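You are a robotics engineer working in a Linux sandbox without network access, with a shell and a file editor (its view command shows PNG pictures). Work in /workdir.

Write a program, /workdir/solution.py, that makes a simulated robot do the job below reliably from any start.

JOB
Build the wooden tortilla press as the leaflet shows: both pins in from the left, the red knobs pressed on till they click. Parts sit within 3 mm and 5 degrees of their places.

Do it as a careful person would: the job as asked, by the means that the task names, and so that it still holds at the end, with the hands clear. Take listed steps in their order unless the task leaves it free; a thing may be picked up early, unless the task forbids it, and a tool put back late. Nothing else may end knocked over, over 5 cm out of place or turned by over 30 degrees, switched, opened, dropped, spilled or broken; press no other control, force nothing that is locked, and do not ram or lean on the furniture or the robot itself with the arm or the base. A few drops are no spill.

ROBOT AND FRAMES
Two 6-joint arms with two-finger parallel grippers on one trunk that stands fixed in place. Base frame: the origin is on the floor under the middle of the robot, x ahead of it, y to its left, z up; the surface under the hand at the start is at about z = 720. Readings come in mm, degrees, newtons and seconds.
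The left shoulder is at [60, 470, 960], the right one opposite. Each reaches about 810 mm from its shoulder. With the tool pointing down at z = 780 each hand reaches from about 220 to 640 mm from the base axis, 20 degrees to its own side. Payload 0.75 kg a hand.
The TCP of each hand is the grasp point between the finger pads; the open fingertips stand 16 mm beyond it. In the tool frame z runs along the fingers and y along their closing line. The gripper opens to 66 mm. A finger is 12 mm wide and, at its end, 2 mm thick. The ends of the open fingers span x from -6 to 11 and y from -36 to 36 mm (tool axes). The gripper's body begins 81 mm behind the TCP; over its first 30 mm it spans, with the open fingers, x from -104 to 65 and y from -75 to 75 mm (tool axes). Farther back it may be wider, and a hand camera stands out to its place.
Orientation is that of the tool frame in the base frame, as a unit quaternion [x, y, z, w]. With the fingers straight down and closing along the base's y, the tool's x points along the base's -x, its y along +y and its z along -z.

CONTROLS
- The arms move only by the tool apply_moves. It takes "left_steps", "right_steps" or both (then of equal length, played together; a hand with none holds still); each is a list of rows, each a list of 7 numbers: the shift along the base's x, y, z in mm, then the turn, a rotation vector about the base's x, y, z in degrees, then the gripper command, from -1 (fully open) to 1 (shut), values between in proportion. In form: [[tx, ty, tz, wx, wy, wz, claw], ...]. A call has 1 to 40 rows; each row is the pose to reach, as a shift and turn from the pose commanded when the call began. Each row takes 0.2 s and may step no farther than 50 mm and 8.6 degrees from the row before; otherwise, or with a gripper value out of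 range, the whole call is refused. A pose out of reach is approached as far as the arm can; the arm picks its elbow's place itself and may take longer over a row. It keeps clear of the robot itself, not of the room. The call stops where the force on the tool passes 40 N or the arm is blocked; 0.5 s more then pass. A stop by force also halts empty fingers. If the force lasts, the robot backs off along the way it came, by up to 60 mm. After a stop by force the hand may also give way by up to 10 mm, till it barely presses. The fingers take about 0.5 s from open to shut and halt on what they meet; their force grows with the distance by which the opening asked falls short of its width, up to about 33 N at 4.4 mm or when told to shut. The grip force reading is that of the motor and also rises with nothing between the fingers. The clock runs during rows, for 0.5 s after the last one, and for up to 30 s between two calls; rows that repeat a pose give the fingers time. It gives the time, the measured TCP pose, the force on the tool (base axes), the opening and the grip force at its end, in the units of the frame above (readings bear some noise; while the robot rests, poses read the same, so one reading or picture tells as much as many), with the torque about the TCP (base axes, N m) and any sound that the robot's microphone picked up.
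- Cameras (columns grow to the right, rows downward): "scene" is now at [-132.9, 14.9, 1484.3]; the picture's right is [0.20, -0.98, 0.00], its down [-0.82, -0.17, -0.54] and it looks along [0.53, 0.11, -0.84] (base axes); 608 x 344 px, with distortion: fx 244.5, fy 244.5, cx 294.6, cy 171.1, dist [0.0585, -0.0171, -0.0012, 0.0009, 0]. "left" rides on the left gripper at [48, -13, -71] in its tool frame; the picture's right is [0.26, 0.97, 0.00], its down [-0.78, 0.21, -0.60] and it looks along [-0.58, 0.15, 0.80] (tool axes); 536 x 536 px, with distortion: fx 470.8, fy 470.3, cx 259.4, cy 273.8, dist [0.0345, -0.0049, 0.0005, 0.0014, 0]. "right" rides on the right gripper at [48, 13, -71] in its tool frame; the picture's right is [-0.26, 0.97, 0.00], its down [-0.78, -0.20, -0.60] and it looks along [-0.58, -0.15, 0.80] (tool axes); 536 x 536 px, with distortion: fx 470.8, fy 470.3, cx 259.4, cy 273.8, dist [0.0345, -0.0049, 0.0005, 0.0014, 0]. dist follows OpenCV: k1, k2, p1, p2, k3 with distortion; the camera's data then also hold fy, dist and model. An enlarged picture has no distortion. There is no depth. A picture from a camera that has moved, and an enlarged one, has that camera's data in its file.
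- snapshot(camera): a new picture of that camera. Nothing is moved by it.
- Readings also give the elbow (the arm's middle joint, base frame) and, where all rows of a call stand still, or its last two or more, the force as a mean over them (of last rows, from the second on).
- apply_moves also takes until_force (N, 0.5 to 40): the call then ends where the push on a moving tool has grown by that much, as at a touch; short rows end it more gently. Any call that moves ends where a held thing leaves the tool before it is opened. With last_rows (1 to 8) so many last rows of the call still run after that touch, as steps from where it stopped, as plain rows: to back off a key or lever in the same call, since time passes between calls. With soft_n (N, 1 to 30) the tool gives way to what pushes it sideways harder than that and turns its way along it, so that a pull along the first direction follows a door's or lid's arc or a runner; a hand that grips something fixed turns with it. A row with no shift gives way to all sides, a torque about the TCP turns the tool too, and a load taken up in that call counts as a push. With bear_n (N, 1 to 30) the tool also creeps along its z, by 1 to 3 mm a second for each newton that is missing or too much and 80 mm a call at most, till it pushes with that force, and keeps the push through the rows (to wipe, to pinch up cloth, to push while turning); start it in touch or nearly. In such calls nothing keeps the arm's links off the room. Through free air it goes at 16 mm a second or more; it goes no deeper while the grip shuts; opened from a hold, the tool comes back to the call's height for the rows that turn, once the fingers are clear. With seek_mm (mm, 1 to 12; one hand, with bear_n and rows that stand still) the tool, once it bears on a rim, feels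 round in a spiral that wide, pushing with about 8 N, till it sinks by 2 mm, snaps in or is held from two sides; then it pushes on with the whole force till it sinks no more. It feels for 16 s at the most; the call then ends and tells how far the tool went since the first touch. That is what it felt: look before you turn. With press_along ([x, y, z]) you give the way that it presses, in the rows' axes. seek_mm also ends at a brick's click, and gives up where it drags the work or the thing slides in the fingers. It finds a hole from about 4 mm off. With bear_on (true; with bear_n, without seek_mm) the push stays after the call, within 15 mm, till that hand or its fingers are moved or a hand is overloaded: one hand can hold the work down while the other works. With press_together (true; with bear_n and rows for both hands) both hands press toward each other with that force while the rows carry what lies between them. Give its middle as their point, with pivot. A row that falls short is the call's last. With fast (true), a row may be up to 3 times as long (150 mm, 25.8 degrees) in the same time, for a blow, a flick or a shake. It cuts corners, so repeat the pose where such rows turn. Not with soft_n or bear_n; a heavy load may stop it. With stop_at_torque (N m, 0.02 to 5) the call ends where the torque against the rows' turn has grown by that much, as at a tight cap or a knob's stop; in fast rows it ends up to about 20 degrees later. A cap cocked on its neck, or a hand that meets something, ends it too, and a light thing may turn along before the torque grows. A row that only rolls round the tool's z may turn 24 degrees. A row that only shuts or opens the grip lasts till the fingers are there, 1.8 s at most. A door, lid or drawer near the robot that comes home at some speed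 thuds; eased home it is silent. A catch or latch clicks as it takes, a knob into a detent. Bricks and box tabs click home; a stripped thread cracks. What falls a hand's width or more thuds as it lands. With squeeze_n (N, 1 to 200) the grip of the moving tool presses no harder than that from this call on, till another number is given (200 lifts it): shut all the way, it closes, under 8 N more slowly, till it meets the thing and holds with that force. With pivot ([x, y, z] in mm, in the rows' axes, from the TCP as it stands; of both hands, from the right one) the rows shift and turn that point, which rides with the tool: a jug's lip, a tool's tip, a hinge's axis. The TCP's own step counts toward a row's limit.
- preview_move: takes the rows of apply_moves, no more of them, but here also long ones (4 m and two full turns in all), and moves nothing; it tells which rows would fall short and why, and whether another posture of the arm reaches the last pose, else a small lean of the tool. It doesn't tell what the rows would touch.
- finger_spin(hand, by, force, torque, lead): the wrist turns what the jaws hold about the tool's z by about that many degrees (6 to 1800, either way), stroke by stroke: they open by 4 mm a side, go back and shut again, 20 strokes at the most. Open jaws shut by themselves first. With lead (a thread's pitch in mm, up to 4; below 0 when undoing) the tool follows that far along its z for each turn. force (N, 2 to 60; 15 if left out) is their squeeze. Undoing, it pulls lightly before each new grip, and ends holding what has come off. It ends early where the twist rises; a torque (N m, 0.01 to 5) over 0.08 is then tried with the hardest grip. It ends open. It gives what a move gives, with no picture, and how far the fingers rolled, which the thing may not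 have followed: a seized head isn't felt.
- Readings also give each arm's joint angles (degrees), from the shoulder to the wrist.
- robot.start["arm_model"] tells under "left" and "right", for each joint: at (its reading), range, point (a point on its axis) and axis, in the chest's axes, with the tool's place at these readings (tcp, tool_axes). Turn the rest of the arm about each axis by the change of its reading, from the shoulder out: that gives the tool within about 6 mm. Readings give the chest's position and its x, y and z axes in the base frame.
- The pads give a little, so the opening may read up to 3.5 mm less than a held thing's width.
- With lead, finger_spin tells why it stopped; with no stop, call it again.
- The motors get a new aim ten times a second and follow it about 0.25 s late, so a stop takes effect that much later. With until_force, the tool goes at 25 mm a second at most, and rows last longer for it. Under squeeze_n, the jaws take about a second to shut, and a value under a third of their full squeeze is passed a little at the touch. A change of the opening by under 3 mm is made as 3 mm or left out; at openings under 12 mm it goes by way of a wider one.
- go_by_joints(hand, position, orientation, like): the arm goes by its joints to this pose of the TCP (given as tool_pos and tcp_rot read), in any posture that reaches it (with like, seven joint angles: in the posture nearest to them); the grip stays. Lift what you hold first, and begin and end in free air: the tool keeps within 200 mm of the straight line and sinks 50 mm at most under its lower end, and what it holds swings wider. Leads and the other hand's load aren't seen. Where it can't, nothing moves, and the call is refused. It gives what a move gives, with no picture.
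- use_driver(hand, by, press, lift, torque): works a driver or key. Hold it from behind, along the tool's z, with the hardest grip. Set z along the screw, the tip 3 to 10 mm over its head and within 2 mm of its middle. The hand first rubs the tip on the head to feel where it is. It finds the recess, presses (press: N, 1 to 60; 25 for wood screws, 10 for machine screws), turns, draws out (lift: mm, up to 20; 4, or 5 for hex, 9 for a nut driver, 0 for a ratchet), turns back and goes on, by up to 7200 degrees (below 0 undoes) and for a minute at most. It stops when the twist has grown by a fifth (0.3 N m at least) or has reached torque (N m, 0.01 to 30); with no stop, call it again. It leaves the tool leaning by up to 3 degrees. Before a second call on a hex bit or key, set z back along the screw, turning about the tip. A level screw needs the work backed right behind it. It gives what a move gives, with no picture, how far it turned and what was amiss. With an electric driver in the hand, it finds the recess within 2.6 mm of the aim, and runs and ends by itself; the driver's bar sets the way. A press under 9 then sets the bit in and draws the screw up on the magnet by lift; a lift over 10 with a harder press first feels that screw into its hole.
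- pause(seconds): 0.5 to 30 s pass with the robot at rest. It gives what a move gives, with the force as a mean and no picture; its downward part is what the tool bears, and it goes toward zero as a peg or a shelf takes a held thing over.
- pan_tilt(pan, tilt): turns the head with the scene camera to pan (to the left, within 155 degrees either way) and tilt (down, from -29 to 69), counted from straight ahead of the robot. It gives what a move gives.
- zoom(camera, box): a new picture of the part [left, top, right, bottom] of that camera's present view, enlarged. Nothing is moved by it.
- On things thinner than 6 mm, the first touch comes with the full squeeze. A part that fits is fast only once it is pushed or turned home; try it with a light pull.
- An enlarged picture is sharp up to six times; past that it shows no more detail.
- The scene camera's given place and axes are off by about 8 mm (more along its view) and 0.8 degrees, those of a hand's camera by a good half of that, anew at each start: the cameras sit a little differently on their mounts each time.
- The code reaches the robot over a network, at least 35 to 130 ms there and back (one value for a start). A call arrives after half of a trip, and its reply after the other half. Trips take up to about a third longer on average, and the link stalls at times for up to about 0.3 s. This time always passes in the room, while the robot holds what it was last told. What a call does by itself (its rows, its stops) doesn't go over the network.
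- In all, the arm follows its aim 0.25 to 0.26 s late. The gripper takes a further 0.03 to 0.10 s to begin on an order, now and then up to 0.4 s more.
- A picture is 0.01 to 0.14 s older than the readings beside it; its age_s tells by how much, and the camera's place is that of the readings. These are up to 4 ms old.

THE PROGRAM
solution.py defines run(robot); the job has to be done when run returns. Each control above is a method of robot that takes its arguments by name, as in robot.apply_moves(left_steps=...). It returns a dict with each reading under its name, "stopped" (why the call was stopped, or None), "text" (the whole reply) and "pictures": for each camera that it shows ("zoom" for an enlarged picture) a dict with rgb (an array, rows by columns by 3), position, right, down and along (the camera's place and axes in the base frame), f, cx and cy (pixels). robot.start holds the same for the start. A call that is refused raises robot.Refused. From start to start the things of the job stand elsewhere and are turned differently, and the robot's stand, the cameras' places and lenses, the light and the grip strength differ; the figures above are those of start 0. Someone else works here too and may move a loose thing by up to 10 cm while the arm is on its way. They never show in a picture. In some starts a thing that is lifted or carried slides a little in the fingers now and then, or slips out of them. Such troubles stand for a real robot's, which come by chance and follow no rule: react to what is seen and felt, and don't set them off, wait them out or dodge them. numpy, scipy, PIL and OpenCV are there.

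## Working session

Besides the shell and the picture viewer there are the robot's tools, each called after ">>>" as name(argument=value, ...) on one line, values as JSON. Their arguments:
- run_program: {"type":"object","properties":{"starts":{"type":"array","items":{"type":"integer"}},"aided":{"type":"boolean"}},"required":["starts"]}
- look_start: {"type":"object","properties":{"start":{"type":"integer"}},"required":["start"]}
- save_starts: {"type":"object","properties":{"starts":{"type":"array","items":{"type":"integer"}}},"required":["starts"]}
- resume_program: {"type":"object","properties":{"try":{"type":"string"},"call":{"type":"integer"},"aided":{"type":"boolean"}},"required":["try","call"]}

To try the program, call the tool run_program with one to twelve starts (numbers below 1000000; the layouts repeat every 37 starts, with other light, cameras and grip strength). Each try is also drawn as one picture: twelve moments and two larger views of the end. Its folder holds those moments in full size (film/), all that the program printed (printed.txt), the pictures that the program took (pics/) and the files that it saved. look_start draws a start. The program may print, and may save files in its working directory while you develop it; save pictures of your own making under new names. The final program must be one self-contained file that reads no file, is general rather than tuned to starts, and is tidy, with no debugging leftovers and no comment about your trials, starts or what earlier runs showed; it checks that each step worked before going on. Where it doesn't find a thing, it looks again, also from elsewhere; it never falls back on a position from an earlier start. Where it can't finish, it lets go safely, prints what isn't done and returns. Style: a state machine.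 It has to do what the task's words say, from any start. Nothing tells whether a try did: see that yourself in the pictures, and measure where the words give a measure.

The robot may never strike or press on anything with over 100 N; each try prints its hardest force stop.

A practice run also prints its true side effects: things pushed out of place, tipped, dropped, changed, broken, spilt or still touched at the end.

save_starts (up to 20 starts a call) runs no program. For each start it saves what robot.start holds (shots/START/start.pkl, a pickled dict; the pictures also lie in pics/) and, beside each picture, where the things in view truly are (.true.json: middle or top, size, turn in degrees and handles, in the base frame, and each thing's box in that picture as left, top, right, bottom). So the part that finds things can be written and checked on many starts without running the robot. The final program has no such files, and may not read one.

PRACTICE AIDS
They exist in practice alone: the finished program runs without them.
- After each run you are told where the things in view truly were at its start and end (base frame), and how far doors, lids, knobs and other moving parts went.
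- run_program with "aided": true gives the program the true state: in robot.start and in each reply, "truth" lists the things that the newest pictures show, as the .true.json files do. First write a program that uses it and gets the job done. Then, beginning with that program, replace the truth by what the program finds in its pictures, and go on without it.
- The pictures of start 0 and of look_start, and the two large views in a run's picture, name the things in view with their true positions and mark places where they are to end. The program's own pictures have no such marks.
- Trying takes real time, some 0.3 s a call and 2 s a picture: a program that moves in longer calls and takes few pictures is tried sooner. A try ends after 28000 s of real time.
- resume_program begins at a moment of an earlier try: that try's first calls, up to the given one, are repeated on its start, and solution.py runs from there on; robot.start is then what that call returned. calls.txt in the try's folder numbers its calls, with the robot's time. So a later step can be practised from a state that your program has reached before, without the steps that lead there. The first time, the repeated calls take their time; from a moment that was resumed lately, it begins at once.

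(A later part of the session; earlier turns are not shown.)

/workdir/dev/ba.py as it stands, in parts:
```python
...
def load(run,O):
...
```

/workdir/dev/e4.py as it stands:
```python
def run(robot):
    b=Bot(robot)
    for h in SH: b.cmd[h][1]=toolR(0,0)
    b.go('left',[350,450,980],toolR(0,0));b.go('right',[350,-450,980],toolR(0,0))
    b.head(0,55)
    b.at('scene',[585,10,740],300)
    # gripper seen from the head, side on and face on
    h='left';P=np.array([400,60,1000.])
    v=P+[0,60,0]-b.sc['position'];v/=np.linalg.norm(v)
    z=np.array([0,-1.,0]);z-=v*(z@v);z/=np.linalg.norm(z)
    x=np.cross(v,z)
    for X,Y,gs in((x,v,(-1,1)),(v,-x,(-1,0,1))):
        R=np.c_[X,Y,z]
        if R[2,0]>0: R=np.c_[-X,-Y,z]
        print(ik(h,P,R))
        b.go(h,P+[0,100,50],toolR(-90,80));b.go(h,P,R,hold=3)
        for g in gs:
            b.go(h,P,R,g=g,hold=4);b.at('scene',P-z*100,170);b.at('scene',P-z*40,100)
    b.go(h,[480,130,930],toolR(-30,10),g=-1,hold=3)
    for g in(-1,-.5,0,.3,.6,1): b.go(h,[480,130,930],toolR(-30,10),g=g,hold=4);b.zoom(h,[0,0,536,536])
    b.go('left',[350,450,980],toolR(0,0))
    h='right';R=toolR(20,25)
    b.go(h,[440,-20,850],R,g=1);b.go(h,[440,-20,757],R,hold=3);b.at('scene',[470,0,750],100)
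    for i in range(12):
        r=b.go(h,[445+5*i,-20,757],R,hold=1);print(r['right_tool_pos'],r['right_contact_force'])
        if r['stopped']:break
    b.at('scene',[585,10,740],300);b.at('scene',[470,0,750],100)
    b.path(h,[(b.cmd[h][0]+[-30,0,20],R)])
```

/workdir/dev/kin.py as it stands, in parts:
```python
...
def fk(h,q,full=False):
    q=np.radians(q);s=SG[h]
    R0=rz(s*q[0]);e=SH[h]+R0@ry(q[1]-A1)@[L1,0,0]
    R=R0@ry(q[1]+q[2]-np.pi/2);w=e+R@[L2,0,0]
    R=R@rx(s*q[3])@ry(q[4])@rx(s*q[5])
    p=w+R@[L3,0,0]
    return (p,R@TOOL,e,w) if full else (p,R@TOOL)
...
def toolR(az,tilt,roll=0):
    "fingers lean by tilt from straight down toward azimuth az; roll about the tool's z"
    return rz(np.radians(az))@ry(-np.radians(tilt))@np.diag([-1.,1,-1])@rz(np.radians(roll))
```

View /workdir/m.png

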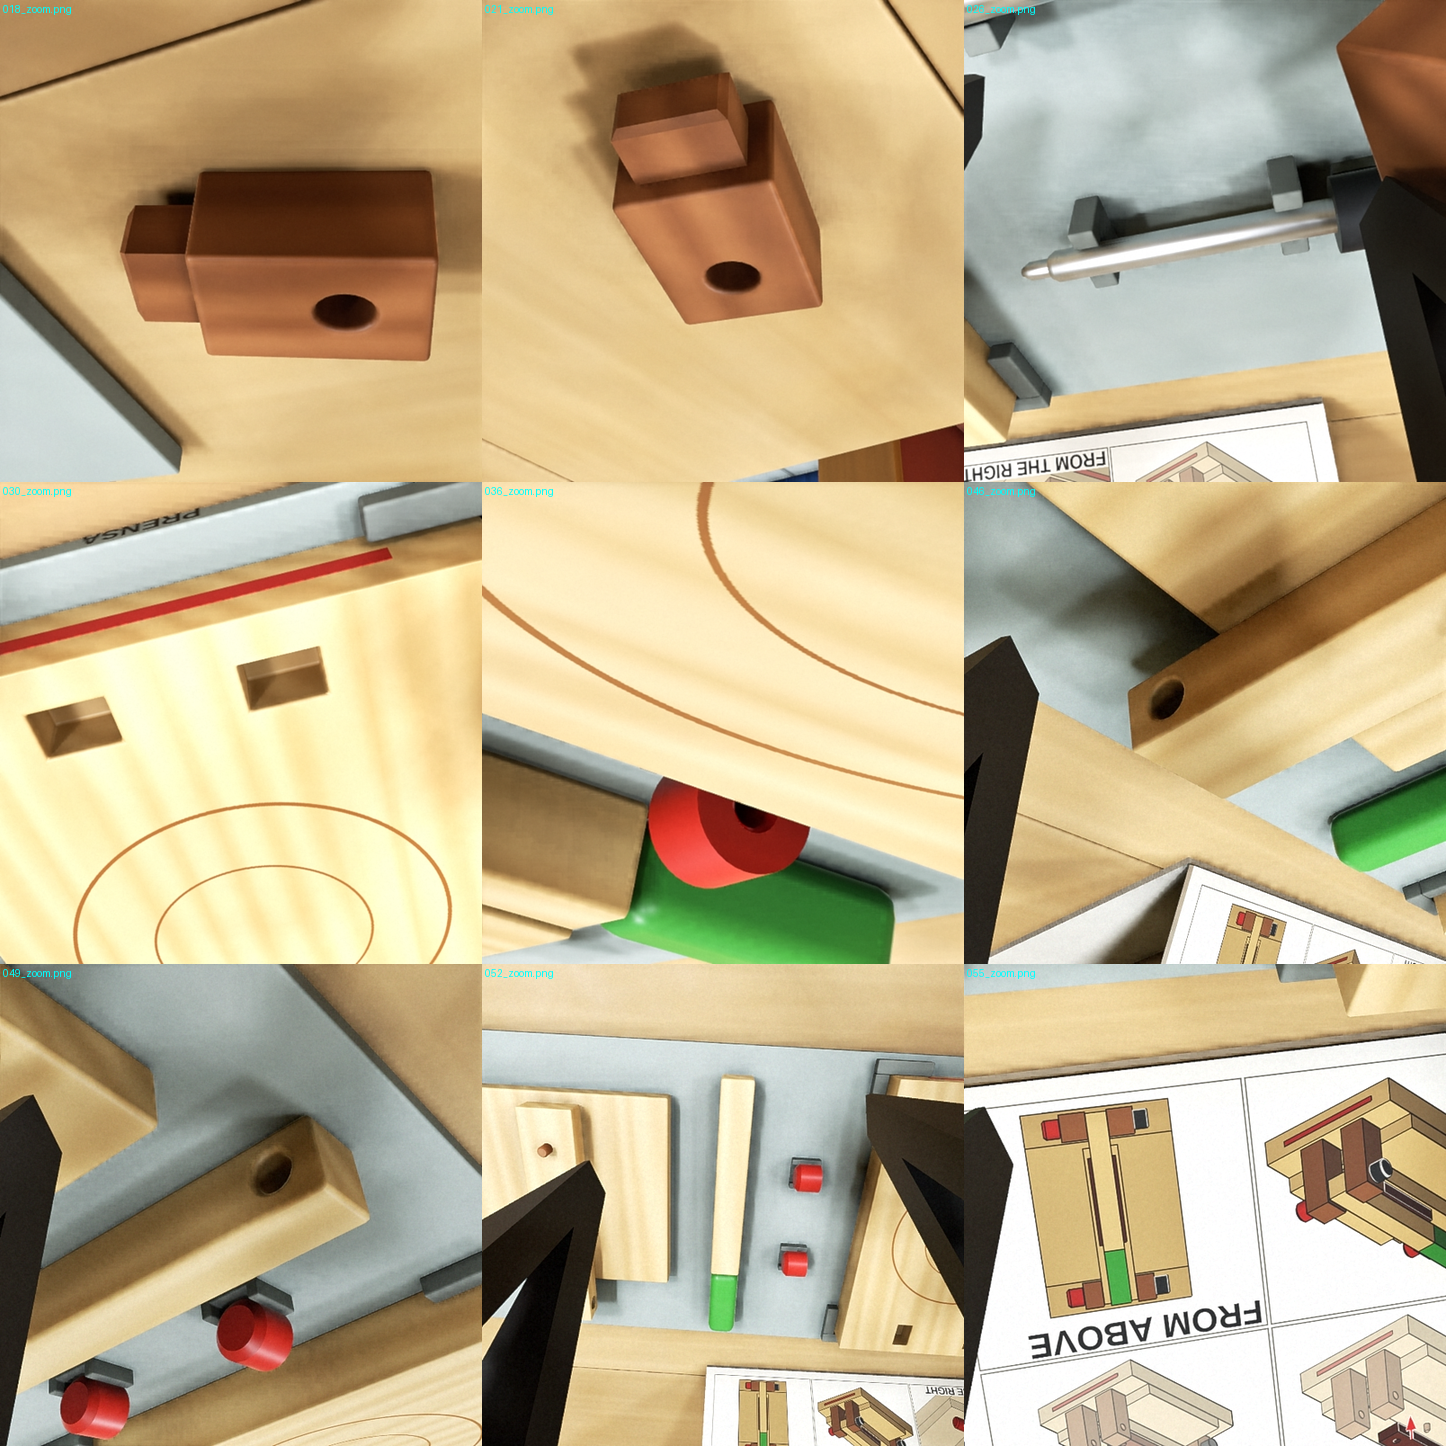

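```bash
mkdir -p /workdir/src && cd /workdir/src && cat > a_geometry.py <<'E'
"""Builds the wooden tortilla press.

Every part has an edge model that is fitted to the pictures of the head and hand cameras. One Kalman filter
holds the poses of the parts together with the errors of the arms and cameras, so each picture also calibrates
the robot. The far end of the base is beyond a square grasp, so the base is drawn out of its brackets for the
work and slid home afterwards. The job itself is the state machine in the class Job.

Lengths are in mm, angles in degrees, and poses are 4 x 4 matrices.
"""
import itertools

import cv2
import numpy as np
from scipy.spatial.transform import Rotation

# ------------------------------------------------------------------------------------------------ poses

X, Y, Z = AXES = np.eye(3)
DEGREE = np.pi / 180


def pose(at=(0, 0, 0), turn=(0, 0, 0)):
    """The pose with this origin and this rotation vector."""
    T = np.eye(4)
    T[:3, :3] = cv2.Rodrigues(np.asarray(turn, float) * DEGREE)[0]
    T[:3, 3] = at
    return T


def turned(*turns):
    """The rotation made of these rotation vectors, each in the axes that the ones before it leave."""
    T = np.eye(4)
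    for turn in turns:
        T = T @ pose(turn=turn)
    return T


def inv(T):
    back = np.eye(4)
    back[:3, :3] = T[:3, :3].T
    back[:3, 3] = -T[:3, 3] @ T[:3, :3]
    return back


def carry(T, points):
    return np.asarray(points, float) @ T[:3, :3].T + T[:3, 3]


def shifted(T, by):
    moved = T.copy()
    moved[:3, 3] += by
    return moved


def turn_of(T):
    return Rotation.from_matrix(T[:3, :3]).as_rotvec() / DEGREE


def length(v):
    return np.sqrt(np.sum(np.square(v), axis=-1))


def unit(v):
    return v / (length(v)[..., None] + 1e-12)


def apart(A, B):
    """Distance and angle between two poses."""
    return length(A[:3, 3] - B[:3, 3]), length(turn_of(inv(A) @ B))


def blend(A, B, share):
    T = A @ pose(turn=share * turn_of(inv(A) @ B))
    T[:3, 3] += share * (B[:3, 3] - A[:3, 3])
    return T


def twist_map(T):
    """Maps a small shift and turn in the axes of T to a twist (mm, rad) about the world's origin."""
    R = T[:3, :3]
    return np.block([[R, np.cross(T[:3, 3], R.T).T * DEGREE], [np.zeros((3, 3)), R * DEGREE]])


# ------------------------------------------------------------------------------------------------ arm kinematics

SIDES = {"left": 1, "right": -1}
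UPPER_ARM, ELBOW_SET, FOREARM, HAND = 305.9, 78.77, 300.0, 199.7
JOINT_LOW = np.array([-175, -104, 2, -175, -105, -175])
JOINT_HIGH = np.array([175, 70, 178, 175, 126, 175])
FLANGE = pose(turn=90 * Y)


def shoulder(side):
    return np.array([60.0, 470.0 * side, 960.0])


def links(side, q):
    """The frames of the six joints, the joints' axes and the tool's pose."""
    steps = ((shoulder(side), -side * Z, q[0]), (0 * X, Y, q[1] - ELBOW_SET), (UPPER_ARM * X, Y, q[2] + ELBOW_SET - 90),
             (FOREARM * X, -side * X, q[3]), (0 * X, Y, q[4]), (0 * X, -side * X, q[5]))
    T, frames, axes = np.eye(4), [], []
    for at, axis, angle in steps:
        T = T @ pose(at, axis * angle)
        frames.append(T)
        axes.append(T[:3, :3] @ axis)
    return np.array(frames), np.array(axes), T @ pose(HAND * X) @ FLANGE


def forward(side, q):
    return links(side, q)[2]


def wrist_reach(side, T):
    return length(T[:3, 3] - HAND * T[:3, 2] - shoulder(side))


def inverse(side, T, like=None):
    """Joint angles for a tool pose, with the wrist bent down or as in `like`; None if it is out of reach."""
    wrist = T[:3, 3] - HAND * T[:3, 2] - shoulder(side)
    span = length(wrist)
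    if not 100 < span < UPPER_ARM + FOREARM - 0.01:
        return None
    heading = np.arctan2(wrist[1], wrist[0]) / DEGREE
    rise = (np.arcsin(wrist[2] / span) + np.arccos((UPPER_ARM**2 + span**2 - FOREARM**2) / (2 * UPPER_ARM * span))) / DEGREE
    bend = 180 - np.arccos((UPPER_ARM**2 + FOREARM**2 - span**2) / (2 * UPPER_ARM * FOREARM)) / DEGREE
    M = turned(heading * Z, (bend - rise) * Y)[:3, :3].T @ T[:3, :3] @ FLANGE[:3, :3].T
    roll, pitch, spin = np.array([np.arctan2(M[1, 0], -M[2, 0]), np.arccos(np.clip(M[0, 0], -1, 1)),
                                  np.arctan2(M[0, 1], M[0, 2])]) / DEGREE
    q = np.array([-side * heading, ELBOW_SET - rise, 90 - ELBOW_SET + bend, -side * roll, pitch, -side * spin])
    if like is None:
        return q
    postures = [q, q * [1, 1, 1, 1, -1, 1] + [0, 0, 0, 180, 0, 180]]
    return min((like + (p - like + 180) % 360 - 180 for p in postures), key=lambda p: np.abs(p - like).sum())


def pointing(heading, lean, roll=0):
    """The tool's rotation with the fingers leaning from straight down toward a heading."""
    return turned(heading * Z, (180 - lean) * Y, roll * Z)

E
cat > b_shapes.py <<'E'

# ------------------------------------------------------------------------------------------------ shapes

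class Shape:
    """Samples along a thing's edges, and the convex solids that it is made of.

    A sample has a point, a tangent, the normals of the two faces that meet there and a rounding radius. Samples
    without normals lie on a cylinder's axis and stand for its outline. Drawn lines are samples marked as ridges.
    """

    def __init__(self, step=2.0):
        self.step, self.rows, self.solids = step, [], []

    def line(self, a, b, face1=0 * X, face2=0 * X, radius=0.0):
        a, b = np.array(a, float), np.array(b, float)
        count = max(2, int(round(length(b - a) / self.step)))
        for share in (np.arange(count) + 0.5) / count:
            self.rows.append([*(a + share * (b - a)), *unit(b - a), *face1, *face2, radius, 0])
        return self

    def solid(self, corners, normals, radius=0.0):
        corners, normals = np.array(corners, float), unit(np.array(normals, float))
        centre = corners.mean(axis=0)
        self.solids.append((normals, (corners @ normals.T).max(axis=0), centre, length(corners - centre).max(), radius))
        return self

    def bulk(self, low, high, radius=0.0):
        """A box that hides and obstructs, but whose edges are not looked for."""
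        return self.solid(list(itertools.product(*zip(low, high))), [*AXES, *-AXES], radius)

    def box(self, low, high, radius=0.0, without=()):
        """A box; `without` names faces, as their normals, whose edges are left out."""
        bounds = {-1: np.array(low, float) + radius, 1: np.array(high, float) - radius}
        for a, u, v in itertools.product(range(3), (-1, 1), (-1, 1)):
            b, c = (a + 1) % 3, (a + 2) % 3
            if not any(u * face[b] > 0 or v * face[c] > 0 for face in without):
                ends = np.zeros((2, 3))
                ends[:, a], ends[:, b], ends[:, c] = (low[a] + 1, high[a] - 1), bounds[u][b], bounds[v][c]
                self.line(*ends, u * AXES[b], v * AXES[c], radius)
        return self.bulk(low, high, radius)

    def rectangle(self, centre, half1, half2, normal):
        corners = [np.add(centre, u * half1 + v * half2) for u, v in ((-1, -1), (1, -1), (1, 1), (-1, 1))]
        for a, b in zip(corners, corners[1:] + corners[:1]):
            self.line(a, b, normal, normal)
        return self

    def ring(self, centre, normal, radius, rim=False, ridge=False):
        across = np.roll(np.abs(normal), 1)
        count = max(16, int(2 * np.pi * radius / self.step))
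        for angle in (np.arange(count) + 0.5) * 2 * np.pi / count:
            out = across * np.cos(angle) + np.cross(normal, across) * np.sin(angle)
            self.rows.append([*np.add(centre, radius * out), *np.cross(normal, out), *normal, *(out if rim else normal), 0, ridge])
        return self

    def cylinder(self, a, b, radius, rims=(True, True)):
        a, b = np.array(a, float), np.array(b, float)
        axis = unit(b - a).round()
        self.line(a, b, radius=radius).line(b, a, radius=radius)
        for end, normal, wanted in zip((a, b), (-axis, axis), rims):
            if wanted:
                self.ring(end, normal, radius, rim=True)
        across, angles = np.roll(np.abs(axis), 1), np.arange(12) * np.pi / 6
        around = np.outer(np.cos(angles), across) + np.outer(np.sin(angles), np.cross(axis, across))
        return self.solid([*(a + radius * around), *(b + radius * around)], [*around, axis, -axis], 0.1 * radius)

    def wedge(self, tip, root):
        """The solid between two quadrangles, with its edges at the tip and along the sides."""
        tip, root = np.array(tip, float), np.array(root, float)
        corners = np.vstack([tip, root])
        faces = unit(np.cross(np.roll(tip, -1, axis=0) - tip, root - tip))
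        faces *= np.sign(np.sum(faces * (tip - corners.mean(axis=0)), axis=1))[:, None]
        for i in range(4):
            self.line(tip[i], root[i], faces[i - 1], faces[i]).line(tip[i], tip[(i + 1) % 4], faces[i], Z)
        return self.solid(corners, [*faces, Z, -Z])

    def finish(self):
        rows = np.array(self.rows, float).reshape(-1, 14)
        self.points, self.tangents, self.face1, self.face2 = np.split(rows[:, :12], 4, axis=1)
        self.radii, self.ridges = rows[:, 12], rows[:, 13] > 0
        self.outward = self.face1 + self.face2
        self.skin = self.points + unit(self.outward) * self.radii[:, None]
        return self

    def contour(self, eye):
        """Where the edges appear from a viewpoint, and which of them face it."""
        sight = unit(eye - self.points)
        facing1, facing2 = np.sum(sight * self.face1, axis=1), np.sum(sight * self.face2, axis=1)
        offset = unit(np.cross(self.tangents, sight))
        offset *= np.where(np.sum(offset * self.outward, axis=1) < 0, -1, 1)[:, None]
        inner = (facing1 > 0) & (facing2 > 0)
        offset[inner] = unit(self.outward[inner])
        return self.points + offset * self.radii[:, None], ~self.outward.any(axis=1) | (np.maximum(facing1, facing2) > 0.1)

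    def hides(self, eye, points, margin=0.0):
        """Which points are hidden from the viewpoint by the solids, grown by a margin."""
        hidden, rays = np.zeros(len(points), bool), eye - points
        for normals, bounds, centre, size, radius in self.solids:
            share = np.clip(np.sum((centre - points) * rays, axis=1) / np.sum(rays * rays, axis=1), 0, 1)
            near = np.flatnonzero(length(points + share[:, None] * rays - centre) < size + margin)
            if len(near):
                rate = rays[near] @ normals.T
                rate[np.abs(rate) < 1e-9] = 1e-9
                cross = (bounds + margin - 0.1 - 0.45 * radius - points[near] @ normals.T) / rate
                hidden[near] |= np.where(rate > 0, cross, 1).min(axis=1).clip(max=1) > np.where(rate < 0, cross, 0).max(axis=1).clip(min=0)
        return hidden

    def gap(self, points):
        """About how far the nearest of the points is from the solids; below zero if it is inside."""
        if not len(points):
            return np.inf
        return min((points @ normals.T - bounds).max(axis=1).min() for normals, bounds, *_ in self.solids)


# The board's origin lies on its top under the middle of the base, and the base's in the middle of its own top.
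TABLE_Z, BOARD_THICKNESS, BASE_THICKNESS, BRACKET_HEIGHT, TENON = 720.0, 9.0, 28.0, 8.0, 14.0
FAR_MORTISE, NEAR_MORTISE = np.array([100.0, 31.5, 0.0]), np.array([-100.0, 27.5, 0.0])
BLOCK_HOLE, POST_HOLE, LID_HOLE, LEVER_HOLE = 28.2 * Z, 64.9 * Z, np.array([84.2, 0, 28.2]), -101.0 * X
PIN_LENGTH, PIN_HEAD, KNOB_LENGTH = 98.0, 14.0, 19.0
RACK_SLOTS = {"post": [(-100, 295, 14), (-34, 295, 14)], "block": [(34, 295, 14), (100, 295, 14)]}
STOCK = {"lid": [(0.7, -330.3, 0)], "lever": [(1, -195, 12)], "pin": [(40, 226, 16), (-40, 226, 16)],
         "knob": [(40, -126, 14), (-40, -126, 14)]}


def board_shape():
    shape = Shape(5.0).box((-135, -430, -BOARD_THICKNESS), (135, 430, 0), without=[-Z])
    shape.box((-125, 273, 0), (125, 317, 12), without=[-Z])
    shape.bulk((-330, -700, -60), (330, 700, -BOARD_THICKNESS))
    shape.step = 3.0
    for sx, sy in itertools.product((-1, 1), (-1, 1)):
        for x, y in ((121, 56), (91, 86)):
            low, high = np.sort([[sx * x, sy * y, 0], [sx * 131, sy * 96, BRACKET_HEIGHT]], axis=0)
            shape.box(low, high, without=[-Z])
    for x, y, z in STOCK["pin"]:
        for dx, dy in itertools.product((-8.5, 8.5), (-16, -76)):
            shape.bulk((x + dx - 3, y + dy - 3, 0), (x + dx + 3, y + dy + 3, z))
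    for x, y, z in STOCK["knob"]:
        shape.bulk((x - 15, y - 23, 0), (x + 15, y - 4, z - 7))
    return shape


def base_shape():
    shape = Shape(3.0).box((-120, -85, -BASE_THICKNESS), (120, 85, 0), without=[-Z])
    shape.rectangle((-120.2, 0, -13.6), 60 * Y, 2.9 * Z, -X)
    shape.ring(0.3 * Z, Z, 62, ridge=True).ring(0.3 * Z, Z, 36, ridge=True)
    shape.step = 1.5
    for side in (-1, 1):
        shape.rectangle(FAR_MORTISE * (1, side, 1), 11.5 * X, 6.5 * Y, Z)
        shape.rectangle(NEAR_MORTISE * (1, side, 1), 7.5 * X, 10.5 * Y, Z)
    return shape


def upright_shape(half, height, hole, tenon):
    """A hinge block or lever post, with the origin in the middle of its shoulder."""
    shape = Shape().box((-16, -half, 0), (16, half, height), 1.2)
    shape.box((-tenon[0], -tenon[1], 1.5 - TENON), (*tenon, 0), without=[Z, -Z])
    shape.rectangle(-TENON * Z, (tenon[0] - 1.5) * X, (tenon[1] - 1.5) * Y, -Z)
    return shape.ring(hole + half * Y, Y, 5.7).ring(hole - half * Y, -Y, 5.7)


def lid_shape():
    shape = Shape(3.0).box((-97.5, -85, 0), (66.6, 85, 17.6), 1.7).box((-89.4, -20, 17.6), (97.7, 20, 37.8), 1.7)
    for x in (-60, 10):
        shape.cylinder((x, 0, 37.8), (x, 0, 47), 3.75, (True, False))
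    return shape.ring(LID_HOLE + 20 * Y, Y, 5.5).ring(LID_HOLE - 20 * Y, -Y, 5.5)


def lever_shape():
    shape = Shape(3.0).box((-115, -12, -12), (49.3, 12, 12), 1.9).box((49.3, -12, -12), (115, 12, 12), 5.0, without=[-X])
    return shape.ring(LEVER_HOLE + 12 * Y, Y, 6).ring(LEVER_HOLE - 12 * Y, -Y, 6)


def bar_shape():
    shape = Shape().box((-52, -16, -7), (52, 16, 7), 1.2)
    for x, side in itertools.product((-35, 35), (-1, 1)):
        shape.ring((x, 0, 7 * side), side * Z, 4.55)
    return shape


def pin_shape():
    """The origin is under the head, and the tip points along -y."""
    shape = Shape(1.5).cylinder(0 * Y, PIN_HEAD * Y, 11).cylinder(-84 * Y, 0 * Y, 5, (False, False))
    return shape.cylinder(-94 * Y, -86 * Y, 3, (False, False))


def knob_shape():
    """The origin is in the mouth of the hole, which faces +y."""
    return Shape(1.5).cylinder(-16 * Y, 0 * Y, 10.8, (False, True)).ring(-KNOB_LENGTH * Y, -Y, 8).ring(0 * Y, Y, 4.1)


FINGER = dict(w=6.0, sw=0.32, i=0.0, si=0.07, o=2.0, so=0.47, z=16.0, x=0.0)


def finger_shape(F=FINGER):
    """The finger on the tool's +y side, with the origin on its pad beside the TCP."""
    def section(back):
        half, inner, outer = F["w"] + F["sw"] * back, F["i"] + F["si"] * back, F["o"] + F["so"] * back
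        return [(F["x"] + x, y, F["z"] - back) for x, y in ((-half, inner), (half, inner), (half, outer), (-half, outer))]
    return Shape().wedge(section(0), section(50))


def knuckle_shape():
    shape = Shape(8.0)
    return shape.wedge([(-22, 3.5, -34), (22, 3.5, -34), (22, 25.5, -34), (-22, 25.5, -34)],
                       [(-36, 5, -58), (36, 5, -58), (36, 32, -58), (-36, 32, -58)]).box((-33, 5, -81), (33, 32, -58))


def palm_shape(side):
    """The gripper's rail, its motor and wrist, the hand camera and the block opposite it."""
    shape = Shape(12.0).box((-30, -75, -111), (30, 75, -81)).box((-35, -30, -225), (35, 30, -111))
    shape.box((47, -13 * side - 12, -105), (72, -13 * side + 12, -73)).box((-104, -25, -160), (-35, 25, -105))
    return shape


SHAPES = {name: shape.finish() for name, shape in {
    "board": board_shape(), "base": base_shape(), "block": upright_shape(11, 44.2, BLOCK_HOLE, (11, 6)),
    "post": upright_shape(15, 80.2, POST_HOLE, (7, 10)), "lid": lid_shape(), "lever": lever_shape(), "bar": bar_shape(),
    "pin": pin_shape(), "knob": knob_shape(), "finger": finger_shape(), "knuckle": knuckle_shape(),
    "left": palm_shape(1), "right": palm_shape(-1), "forearm": Shape(15.0).box((-FOREARM, -35, -35), (0, 35, 35)),
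    "leaflet": Shape(12.0).wedge([(265, -190, 260), (275, -190, 260), (275, 190, 260), (265, 190, 260)],
                                 [(170, -190, -9), (370, -190, -9), (370, 190, -9), (170, 190, -9)])}.items()}

E
cat > c_vision.py <<'E'

# ------------------------------------------------------------------------------------------------ pictures

def picture_pose(picture):
    T = np.eye(4)
    T[:3, :3] = Rotation.from_matrix(np.array([picture[key] for key in ("right", "down", "along")], float).T).as_matrix()
    T[:3, 3] = picture["position"]
    return T


def band(value, low, high, soft):
    return np.clip(np.minimum(value - low, high - value) / soft + 0.5, 0, 1)


class View:
    """An undistorted picture; `pose` is the best estimate of where its camera stood."""

    def __init__(self, picture, camera):
        self.camera, self.pose = camera, picture_pose(picture)
        self.rgb = np.asarray(picture["rgb"], np.uint8)
        self.focus, self.centre = picture["f"], np.array([picture["cx"], picture["cy"]])
        self.size = np.array(self.rgb.shape[1::-1])
        self.tone = cv2.GaussianBlur(np.sqrt(self.rgb.astype(np.float32) / 255 + 0.02), (0, 0), 0.7)
        self.maps = {}

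    def project(self, points):
        local = carry(inv(self.pose), points)
        return local[..., :2] / np.maximum(local[..., 2:], 1.0) * self.focus + self.centre

    def inside(self, pixels, border=4):
        return np.all((pixels > border) & (pixels < self.size - 1 - border), axis=-1)

    def normals(self, points, tangents):
        along = self.project(points + 0.1 * tangents) - self.project(points)
        return unit(along[:, ::-1] * (-1, 1))

    def scale(self, point):
        """Pixels to the mm at a point."""
        return self.focus / max(carry(inv(self.pose), point)[2], 20.0)

    def slopes(self, points, normals):
        """How far the points' pixels move along their normals for each part of a twist of the points."""
        local = carry(inv(self.pose), points)
        push = np.c_[normals, -np.sum(normals * local[:, :2], axis=1) / local[:, 2]] * (self.focus / local[:, 2:])
        push = push @ self.pose[:3, :3].T
        return np.hstack([push, np.cross(points, push)])

    def edges(self, pixels, normals, ridges, reach):
        """How far along each normal the best edge or drawn line lies, and how much it is to be trusted."""
        steps = np.arange(-np.ceil(reach) - 2, np.ceil(reach) + 2.01, 0.5)
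        profile = 0
        for aside in (-1.5, 0, 1.5):
            at = pixels[:, None] + steps[:, None] * normals[:, None] + aside * (normals[:, ::-1] * (1, -1))[:, None]
            profile = profile + cv2.remap(self.tone, at.astype(np.float32), None, cv2.INTER_LINEAR, borderMode=cv2.BORDER_REPLICATE) / 3
        strength = length(profile[:, 4:-2] - profile[:, 2:-4])
        strength[ridges] = (profile[ridges, 6:] + profile[ridges, :-6] - 2 * profile[ridges, 3:-3]).mean(axis=2).clip(min=0)
        steps = steps[4:-4]
        before, here, after = strength[:, :-2], strength[:, 1:-1], strength[:, 2:]
        merit = np.sqrt(here) * (here >= before) * (here >= after) * np.exp(-0.5 * (steps / reach) ** 2)
        rows, best = np.arange(len(pixels)), merit.argmax(axis=1)
        before, here, after = before[rows, best], here[rows, best], after[rows, best]
        offsets = steps[best] + np.clip(0.25 * (before - after) / np.minimum(before - 2 * here + after, -1e-9), -0.5, 0.5)
        return offsets, (merit[rows, best] > 0) * here**4 / (here**4 + 0.014**4)

    def outlines(self, pixels, normals, shrink):
        """Between 0 and 1: whether an edge of the right direction passes within a few pixels of the shrunk picture."""
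        level = int(np.clip(np.round(-2 * np.log2(shrink)), 0, 5))
        shrink = 2 ** (-level / 2)
        if level not in self.maps:
            tone = cv2.GaussianBlur(cv2.resize(self.tone, None, fx=shrink, fy=shrink, interpolation=cv2.INTER_AREA), (0, 0), 1.0)
            gx, gy = cv2.Sobel(tone, -1, 1, 0) / 8, cv2.Sobel(tone, -1, 0, 1) / 8
            xx, xy, yy = (gx * gx).sum(axis=2), (gx * gy).sum(axis=2), (gy * gy).sum(axis=2)
            self.maps[level] = np.array([
                cv2.GaussianBlur(((xx * np.cos(a) ** 2 + xy * np.sin(2 * a) + yy * np.sin(a) ** 2) / (xx + yy + 1e-4)) ** 4, (0, 0), 1.0)
                for a in np.arange(12) * np.pi / 12], np.float32)
        table = self.maps[level]
        turn = np.rint(np.arctan2(normals[..., 1], normals[..., 0]) * 12 / np.pi).astype(int) % 12
        column, row = np.moveaxis(((pixels + 0.5) * shrink).astype(int), -1, 0)
        return table[turn, row.clip(0, table.shape[1] - 1), column.clip(0, table.shape[2] - 1)]

    def colours(self, pixels, colour):
        """Between 0 and 1: whether the pixels have the named colour."""
        if colour not in self.maps:
            hue, saturation, value = cv2.split(cv2.cvtColor(cv2.GaussianBlur(self.rgb.astype(np.float32) / 255, (0, 0), 1.0), cv2.COLOR_RGB2HSV))
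            hue = (hue + 180) % 360 - 180
            self.maps[colour] = {
                "brown": lambda: band(hue, 9, 30, 6) * band(saturation, 0.36, 2, 0.1) * band(value, 0.12, 2, 0.06),
                "maroon": lambda: band(hue, -25, 13, 6) * band(saturation, 0.33, 2, 0.1) * band(value, 0.06, 0.8, 0.06),
                "red": lambda: band(hue, -20, 12, 6) * band(saturation, 0.5, 2, 0.1) * band(value, 0.25, 2, 0.1),
                "pale": lambda: band(hue, 27, 65, 6) * band(saturation, 0.12, 2, 0.06),
                "green": lambda: band(hue, 85, 160, 10) * band(saturation, 0.3, 2, 0.1),
                "black": lambda: band(value, -1, 0.3, 0.1)}[colour]()
        column, row = np.moveaxis((pixels + 0.5).astype(int), -1, 0)
        return self.maps[colour][row.clip(0, self.size[1] - 1), column.clip(0, self.size[0] - 1)]

    def align(self, pixels, normals, reach, roll):
        """The turn and shift in the picture that lay the edge samples best on edges, as a function of pixels."""
        every = max(1, len(pixels) // 350)
        pixels, normals = pixels[::every], normals[::every]
        middle, step = pixels.mean(axis=0), max(1.5, reach / 22)
        line = np.arange(-np.ceil(reach / step), np.ceil(reach / step) + 1) * step
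        shifts = np.array(list(itertools.product(line, line)))
        best = (-np.inf,)
        for angle in np.arange(-np.floor(roll), roll + 0.01):
            R = pose(turn=angle * Z)[:2, :2]
            at = (pixels - middle) @ R.T + middle + shifts[:, None]
            merit = (self.outlines(at, normals @ R.T, 1.5 / step) * self.inside(at, 0)).mean(axis=1)
            merit *= 1 - 0.15 * (length(shifts) / reach) ** 2 - 0.1 * (angle / max(roll, 1)) ** 2
            best = max(best, (merit.max(), angle, tuple(shifts[merit.argmax()])))
        return lambda at: (at - middle) @ pose(turn=best[1] * Z)[:2, :2].T + middle + best[2]


# ------------------------------------------------------------------------------------------------ what is believed

def spread(shift, turn):
    """Standard deviations of a pose, each of the two parts given as one number or three."""
    return np.r_[np.broadcast_to(shift, 3), np.broadcast_to(turn, 3)].astype(float)


class Body:
    """A frame that rides on a parent frame, with a shape or without. Its six errors are in its own axes."""

    errors = 6

    def __init__(self, kind=None, parent=None, local=np.eye(4)):
        self.kind, self.parent, self.local, self.slot = kind, parent, local, None
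        self.known = True

    @property
    def pose(self):
        return self.local if self.parent is None else self.parent.pose @ self.local

    @property
    def at(self):
        return self.pose[:3, 3]

    def motion(self, size):
        """The twist that each of the filter's errors gives this frame."""
        G = np.zeros((6, size)) if self.parent is None else self.parent.motion(size)
        if self.slot is not None:
            G[:, self.slot] = twist_map(self.pose)
        return G

    def nudge(self, by):
        self.local = self.local @ pose(by[:3], by[3:])

    def rides_on(self, other):
        return self is other or (self.parent is not None and self.parent.rides_on(other))


class Linkage(Body):
    """The tool's pose by an arm's joints, whose errors are the joints' offsets, their sag and the shoulder's place."""

    errors = 12
    SPREAD = np.array([1.5, 1.5, 1.5, 1.8, 1.8, 1.8, 0.8, 0.8, 0.8, 2, 2, 2])

    def __init__(self, side):
        super().__init__()
        self.side, self.local, self.q, self.cached = side, np.zeros(12), np.zeros(6), (None, None)

    def solve(self, q):
        """The true tool pose at these readings, and its twist for each error."""
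        frames, axes, tool = links(self.side, q)
        loads = np.cross(tool[:3, 3] - frames[:, :3, 3], -Z)
        bends = np.zeros((6, 9))
        bends[:, :6] = np.eye(6)
        bends[[1, 2, 4], [6, 7, 8]] = np.sum(loads * axes, axis=1)[[1, 2, 4]] / (500, 300, 150)
        frames, axes, tool = links(self.side, q + bends @ self.local[:9])
        twists = np.vstack([np.cross(frames[:, :3, 3], axes).T, axes.T]) * DEGREE
        return shifted(tool, self.local[9:]), np.hstack([twists @ bends, np.eye(6, 3)])

    def solved(self):
        key = self.q.tobytes() + self.local.tobytes()
        if key != self.cached[0]:
            self.cached = (key, self.solve(self.q))
        return self.cached[1]

    @property
    def pose(self):
        return self.solved()[0]

    def motion(self, size):
        G = np.zeros((6, size))
        G[:, self.slot] = self.solved()[1]
        return G

    def nudge(self, by):
        self.local = self.local + by


class Belief:
    """A Kalman filter over the errors of all bodies, updated with the edges found in pictures."""

    def __init__(self):
        self.bodies, self.cov = [], np.zeros((0, 0))

    def add(self, body, deviations=None):
        self.bodies.append(body)
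        if deviations is not None:
            body.slot = slice(len(self.cov), len(self.cov) + body.errors)
            self.cov = np.pad(self.cov, (0, body.errors))
            self.loosen(body, deviations)
        return body

    def loosen(self, body, deviations):
        self.cov[body.slot, body.slot] += np.diag(np.square(deviations))

    def fade(self, body, share, deviations):
        """Keeps only a share of what is known about an error that wanders about zero."""
        body.local = blend(np.eye(4), body.local, share)
        self.cov[body.slot] *= share
        self.cov[:, body.slot] *= share
        self.loosen(body, deviations * np.sqrt(1 - share**2))

    def put(self, body, parent, T, deviations):
        """Starts afresh with a body, at the pose T and riding on the parent."""
        body.parent, body.local, body.known = parent, inv(parent.pose) @ T, True
        self.cov[body.slot], self.cov[:, body.slot] = 0, 0
        self.loosen(body, deviations)

    def save(self):
        return [(body.parent, body.local, body.known) for body in self.bodies], self.cov.copy()

    def restore(self, saved):
        for body, state in zip(self.bodies, saved[0]):
            body.parent, body.local, body.known = state
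        self.cov = saved[1].copy()

    def doubt(self, body, other, point):
        """Covariance of the shift (mm) of a point of a body, and of its turn (degrees), against another body."""
        G = np.linalg.solve(twist_map(pose(point)), body.motion(len(self.cov)) - other.motion(len(self.cov)))
        return G @ self.cov @ G.T

    def solids(self, without=()):
        return [body for body in self.bodies if body.kind and body.known and body not in without]

    def hidden(self, view, points, without=()):
        """Which points other bodies hide in a view. The robot's parts are modelled roughly and get a margin."""
        hidden = np.zeros(len(points), bool)
        for body in self.solids(without):
            back = inv(body.pose)
            margin = {"finger": 1.0, "knuckle": 1.5, "left": 3.0, "right": 3.0, "forearm": 5.0}.get(body.kind, 0.0)
            eye = carry(back, view.pose[:3, 3])
            if not margin or SHAPES[body.kind].gap(eye[None]) > margin:
                hidden |= SHAPES[body.kind].hides(eye, carry(back, points), margin)
        return hidden

    def visible(self, view, bodies):
        """For each body the indices of the edge samples that the view should show."""
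        facing = {}
        for body in bodies:
            points, chosen = SHAPES[body.kind].contour(carry(inv(body.pose), view.pose[:3, 3]))
            points = carry(body.pose, points)
            chosen = np.flatnonzero(chosen & view.inside(view.project(points)) & (carry(inv(view.pose), points)[:, 2] > 30))
            facing[body] = (chosen, points[chosen])
        fingers = [body for body in bodies if body.kind == "finger"]
        hidden = self.hidden(view, np.vstack([points for _, points in facing.values()]), fingers)
        hidden = np.split(hidden, np.cumsum([len(chosen) for chosen, _ in facing.values()])[:-1])
        return {body: chosen[~mask] for (body, (chosen, _)), mask in zip(facing.items(), hidden) if np.sum(~mask) >= 6}

    @staticmethod
    def samples(view, body, chosen):
        shape, T = SHAPES[body.kind], body.pose
        points = carry(T, shape.contour(carry(inv(T), view.pose[:3, 3]))[0][chosen])
        return points, view.project(points), view.normals(points, shape.tangents[chosen] @ T[:3, :3].T)

    def rough_alignment(self, view, shown):
        """A coarse match of the whole picture; the bodies that ride with its camera are matched by themselves."""
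        warps = {}
        for riding in (False, True):
            group = [body for body in shown if body.rides_on(view.camera.parent) == riding]
            if group:
                points, pixels, normals = map(np.vstack, zip(*(self.samples(view, body, shown[body]) for body in group)))
                middle = points.mean(axis=0)
                doubt = np.diag(self.doubt(max(group, key=lambda body: len(shown[body])), view.camera, middle))
                reach = np.clip(3 * np.sqrt(doubt[:3].max()) * view.scale(middle), 6, 90)
                warp = view.align(pixels, normals, reach, min(3 * np.sqrt(doubt[3:].max()), 7))
                warps.update(dict.fromkeys(group, warp))
        return warps

    def evidence(self, view, body, chosen, reach, warp=None):
        """The information that a view holds on a body's twist against the camera, and the share of edges found."""
        points, pixels, normals = self.samples(view, body, chosen)
        shape, middle = SHAPES[body.kind], points.mean(axis=0)
        start = pixels if warp is None else warp(pixels)
        offsets, trust = view.edges(start, normals, shape.ridges[chosen], reach)
        scale = view.scale(middle)
        noise = np.hypot(0.6, 0.15 * scale)
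        weights = trust / (1 + (offsets / max(reach / 3, noise)) ** 2) ** 2 * min(1.0, shape.step * scale / 4) / noise**2
        slopes = view.slopes(points, normals)
        information = slopes.T @ (slopes * weights[:, None])
        pull = slopes.T @ (weights * (offsets + np.sum((start - pixels) * normals, axis=1)))
        # However many samples there are, the model and the lens allow only so much precision.
        floor = twist_map(pose(middle)) * spread(0.12, 0.12 / DEGREE / max(length(points - middle).mean(), 5))
        temper = np.linalg.inv(np.eye(6) + information @ floor @ floor.T)
        return temper @ information, temper @ pull, np.mean(trust * (np.abs(offsets) < 1.2 * noise + 0.4))

    def fit(self, views, bodies, rough=True):
        """Fits all errors to the views. Gives, for each view and body, the count of samples and the share found."""
        size = len(self.cov)
        prior, moved = np.linalg.inv(self.cov), np.zeros(size)
        warps, shown, found = {view: {} for view in views}, {}, {}
        for turn, reach in enumerate((6, 8, 5, 3.5, 2.5, 2, 2)):
            information, pull, found = prior.copy(), -prior @ moved, {}
            for view in views:
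                if view.camera is not None:
                    view.pose = view.camera.pose
                if turn in (0, 1, 4):
                    shown[view] = self.visible(view, bodies)
                if turn == 0 and rough:
                    warps[view] = self.rough_alignment(view, shown[view])
                for body, chosen in shown[view].items():
                    local, drive, share = self.evidence(view, body, chosen, reach, warps[view].get(body) if turn == 0 else None)
                    G = body.motion(size) - view.camera.motion(size)
                    information += G.T @ local @ G
                    pull += G.T @ drive
                    found[view, body] = (len(chosen), share)
            step = np.linalg.solve(information, pull)
            moved += step
            for body in self.bodies:
                if body.slot is not None:
                    body.nudge(step[body.slot])
        cov = np.linalg.inv(information)
        self.cov = (cov + cov.T) / 2
        for view in views:
            view.pose = view.camera.pose
        return found

E
cd /workdir/dev && cat > sol.py <<'E'
"loads the sections of the solution as one module"
import glob,sys,json,cv2,pickle,os
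_src=''.join(open(f).read() for f in sorted(glob.glob('/workdir/src/[a-y]_*.py')))
open('/tmp/_sol.py','w').write(_src)
exec(compile(_src,'/tmp/_sol.py','exec'),globals())
np.set_printoptions(precision=2,suppress=True,linewidth=170)
def load_pic(f):
    j=json.load(open(f[:-4]+'.json'));im=cv2.imread(f)[:,:,::-1].copy()
    if 'dist' in j: im=cv2.undistort(im,np.array([[j['f'],0,j['cx']],[0,j.get('fy',j['f']),j['cy']],[0,0,1]]),np.array(j['dist'],float),None,np.array([[j['f'],0,j['cx']],[0,j['f'],j['cy']],[0,0,1]]))
    j['rgb']=im;return j
def save(f,ims,cols=None):
    if not isinstance(ims,list): ims=[ims]
    cols=cols or len(ims);h=max(i.shape[0] for i in ims);w=max(i.shape[1] for i in ims)
    M=np.zeros((h*((len(ims)+cols-1)//cols),w*cols,3),np.uint8)
    for k,i in enumerate(ims): M[k//cols*h:k//cols*h+i.shape[0],k%cols*w:k%cols*w+i.shape[1]]=i
    cv2.imwrite(f,M[:,:,::-1])
def dots(im,uv,c=(0,0,255)):
    for u in uv: cv2.circle(im,(int(round(u[0]*16)),int(round(u[1]*16))),12,c,-1,cv2.LINE_AA,4)
def overlay(b,v,bodies):
    im=v.rgb.copy()
    for body,ch in b.visible(v,bodies).items(): dots(im,b.samples(v,body,ch)[1],(0,255,255) if body.kind in('finger','pin','bar','block','post') else (0,0,255))
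    return im
def read_pose(r,h):
    T=np.eye(4);T[:3,:3]=Rotation.from_quat(r[h+'_tcp_rot']).as_matrix();T[:3,3]=r[h+'_tool_pos'];return T
E
cat > f1.py <<'E'
from sol import *
import sol,kin
q=np.array([20,10,70,15,50,-30.])
for h,s in SIDES.items():
    T=forward(s,q);p,R=kin.fk(h,q);print(abs(T[:3,3]-p).max(),abs(T[:3,:3]-R).max(),inverse(s,T),inverse(s,T,q*[1,1,1,1,-1,1]+[0,0,0,170,0,170]))
print(abs(pointing(30,20,10)[:3,:3]-kin.toolR(30,20,10)).max())
# finger model from the start pictures
items=[]
for i in range(20):
    s=pickle.load(open('../shots/%d/start.pkl'%i,'rb'))
    for h in SIDES: items.append((i,h,load_pic('../shots/%d/pics/000_%s.png'%(i,h)),read_pose(s,h),s[h+'_finger_gap']))
M=np.array([inv(T)@picture_pose(p) for i,h,p,T,g in items]);print(M[0::2].mean(0),M[0::2].std(0).max(),M[1::2].mean(0))
ims=[];out=[]
for i,h,p,T,g in items:
    b=Belief();tool=b.add(Body());cam=b.add(Body(None,tool,inv(T)@picture_pose(p)),spread(3.5,.4));c0=cam.local
    F=[b.add(Body('finger',tool,turned(a*Z)@pose(g/2*Y))) for a in(0,180)]
    v=View(p,cam);f=b.fit([v],F);d=inv(c0)@cam.local
    out.append([*d[:3,3],*turn_of(d)]);print(i,h,np.array(out[-1]),[round(x[1],2) for x in f.values()])
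    ims.append(overlay(b,v,F))
out=np.array(out);print(out[0::2].mean(0),out[1::2].mean(0),out.std(0))
save('../m.png',ims[:6],3)
E
python3 f1.py
```

```text
0.03831377945994063 2.220446049250313e-16 [ 20.  10.  70.  15.  50. -30.] [ 20.  10.  70. 195. -50. 150.]
0.03831377945994063 2.220446049250313e-16 [ 20.  10.  70.  15.  50. -30.] [ 20.  10.  70. 195. -50. 150.]
1.6653345369377348e-16
[[  0.26  -0.78  -0.58  47.93]
 [  0.97   0.21   0.15 -12.81]
 [ -0.    -0.6    0.8  -70.38]
 [  0.     0.     0.     1.  ]] 0.36183521284194653 [[ -0.26  -0.78  -0.58  48.19]
 [  0.97  -0.21  -0.15  12.73]
 [  0.    -0.6    0.8  -71.44]
 [  0.     0.     0.     1.  ]]
0 left [-2.53  4.98 -0.55 -0.24  0.04  0.34] [np.float32(0.75), np.float32(0.09)]
0 right [-1.24  3.15  0.39 -0.23  0.02  0.46] [np.float32(0.63), np.float32(0.36)]
1 left [-4.45  0.84 -0.28 -0.01 -0.15  0.12] [np.float32(0.68), np.float32(0.36)]
1 right [ 1.14  3.5  -0.12  0.17  0.23 -0.02] [np.float32(0.73), np.float32(0.33)]
2 left [ 1.68  2.72  1.29 -0.28 -0.04  0.42] [np.float32(0.67), np.float32(0.33)]
2 right [-1.78  0.55  0.29 -0.07 -0.08  0.14] [np.float32(0.54), np.float32(0.64)]
3 left [-3.16 -1.28  0.97 -0.11 -0.02  0.08] [np.float32(0.74), np.float32(0.29)]
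3 right [ 1.67  2.65  2.28  0.39 -0.11  0.68] [np.float32(0.61), np.float32(0.72)]
4 left [ 0.16  3.46  2.38 -0.32  0.02  0.22] [np.float32(0.64), np.float32(0.28)]
4 right [-3.29 -0.18  0.48  0.11 -0.17 -0.12] [np.float32(0.37), np.float32(0.65)]
5 left [-3.62  3.3   1.04 -0.16 -0.12  0.42] [np.float32(0.77), np.float32(0.2)]
5 right [ 0.52  3.66  0.53 -0.08  0.3   0.25] [np.float32(0.84), np.float32(0.28)]
6 left [-0.14 -0.34  1.13  0.09  0.01 -0.68] [np.float32(0.36), np.float32(0.65)]
6 right [-1.55  5.3   1.9  -0.12 -0.01 -0.16] [np.float32(0.34), np.float32(0.19)]
7 left [-4.59 -4.63 -0.71  0.23 -0.09 -0.48] [np.float32(0.69), np.float32(0.44)]
7 right [-0.19  4.64 -1.08 -0.18 -0.07 -0.31] [np.float32(0.28), np.float32(0.79)]
8 left [-4.12  4.42 -0.17 -0.26 -0.12 -0.16] [np.float32(0.36), np.float32(0.13)]
8 right [-4.94  0.74 -0.69 -0.15 -0.16 -0.24] [np.float32(0.34), np.float32(0.75)]
9 left [-1.83 -2.08 -1.88  0.15 -0.06 -0.05] [np.float32(0.56), np.float32(0.41)]
9 right [ 0.01  4.62 -1.17 -0.03  0.05 -0.24] [np.float32(0.74), np.float32(0.3)]
10 left [-0.69  6.18 -1.35 -0.12  0.02 -0.36] [np.float32(0.09), np.float32(0.94)]
10 right [-0.26 -0.08  1.81  0.06  0.07 -0.03] [np.float32(0.64), np.float32(0.65)]
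11 left [-1.34  2.3   0.26 -0.22  0.05  0.12] [np.float32(0.7), np.float32(0.23)]
11 right [ 2.82  2.34  2.47 -0.42  0.29 -0.51] [np.float32(0.32), np.float32(0.81)]
12 left [ 1.19  4.83  1.05 -0.03 -0.04 -0.01] [np.float32(0.18), np.float32(0.52)]
12 right [-1.72  0.82  1.37  0.06 -0.05  0.17] [np.float32(0.57), np.float32(0.65)]
13 left [-2.72 -0.78  1.19  0.06 -0.14 -0.48] [np.float32(0.45), np.float32(0.58)]
13 right [ 4.6   8.74  1.95 -0.3   0.15 -0.45] [np.float32(0.27), np.float32(0.65)]
14 left [ 1.03  2.48  0.55 -0.32  0.14  0.3 ] [np.float32(0.59), np.float32(0.24)]
14 right [-0.24  0.52  0.7  -0.02 -0.03 -0.14] [np.float32(0.46), np.float32(0.64)]
15 left [-7.22  0.67  2.79  0.08 -0.15 -0.4 ] [np.float32(0.64), np.float32(0.4)]
15 right [4.57 0.01 3.26 0.36 0.13 0.36] [np.float32(0.49), np.float32(0.55)]
16 left [-3.6  -0.4   1.99  0.01 -0.12 -0.24] [np.float32(0.69), np.float32(0.29)]
16 right [4.01 1.87 2.08 0.2  0.35 0.61] [np.float32(0.66), np.float32(0.36)]
17 left [-3.94 -1.42 -1.91  0.19 -0.06 -0.08] [np.float32(0.64), np.float32(0.44)]
17 right [ 0.93  3.59 -0.52 -0.15  0.17  0.52] [np.float32(0.82), np.float32(0.48)]
18 left [-3.2   0.57  0.84 -0.01 -0.09 -0.24] [np.float32(0.74), np.float32(0.32)]
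18 right [ 3.43  3.82  1.53 -0.27  0.08 -0.23] [np.float32(0.28), np.float32(0.76)]
19 left [ 0.32  2.73 -0.6   0.07 -0.15 -0.17] [np.float32(0.25), np.float32(0.49)]
19 right [-2.25 -0.04 -1.45  0.12  0.16  0.12] [np.float32(0.51), np.float32(0.43)]
[-2.14  1.43  0.4  -0.06 -0.05 -0.07] [ 0.31  2.51  0.8  -0.03  0.07  0.04] [2.72 2.55 1.32 0.19 0.13 0.33]
```

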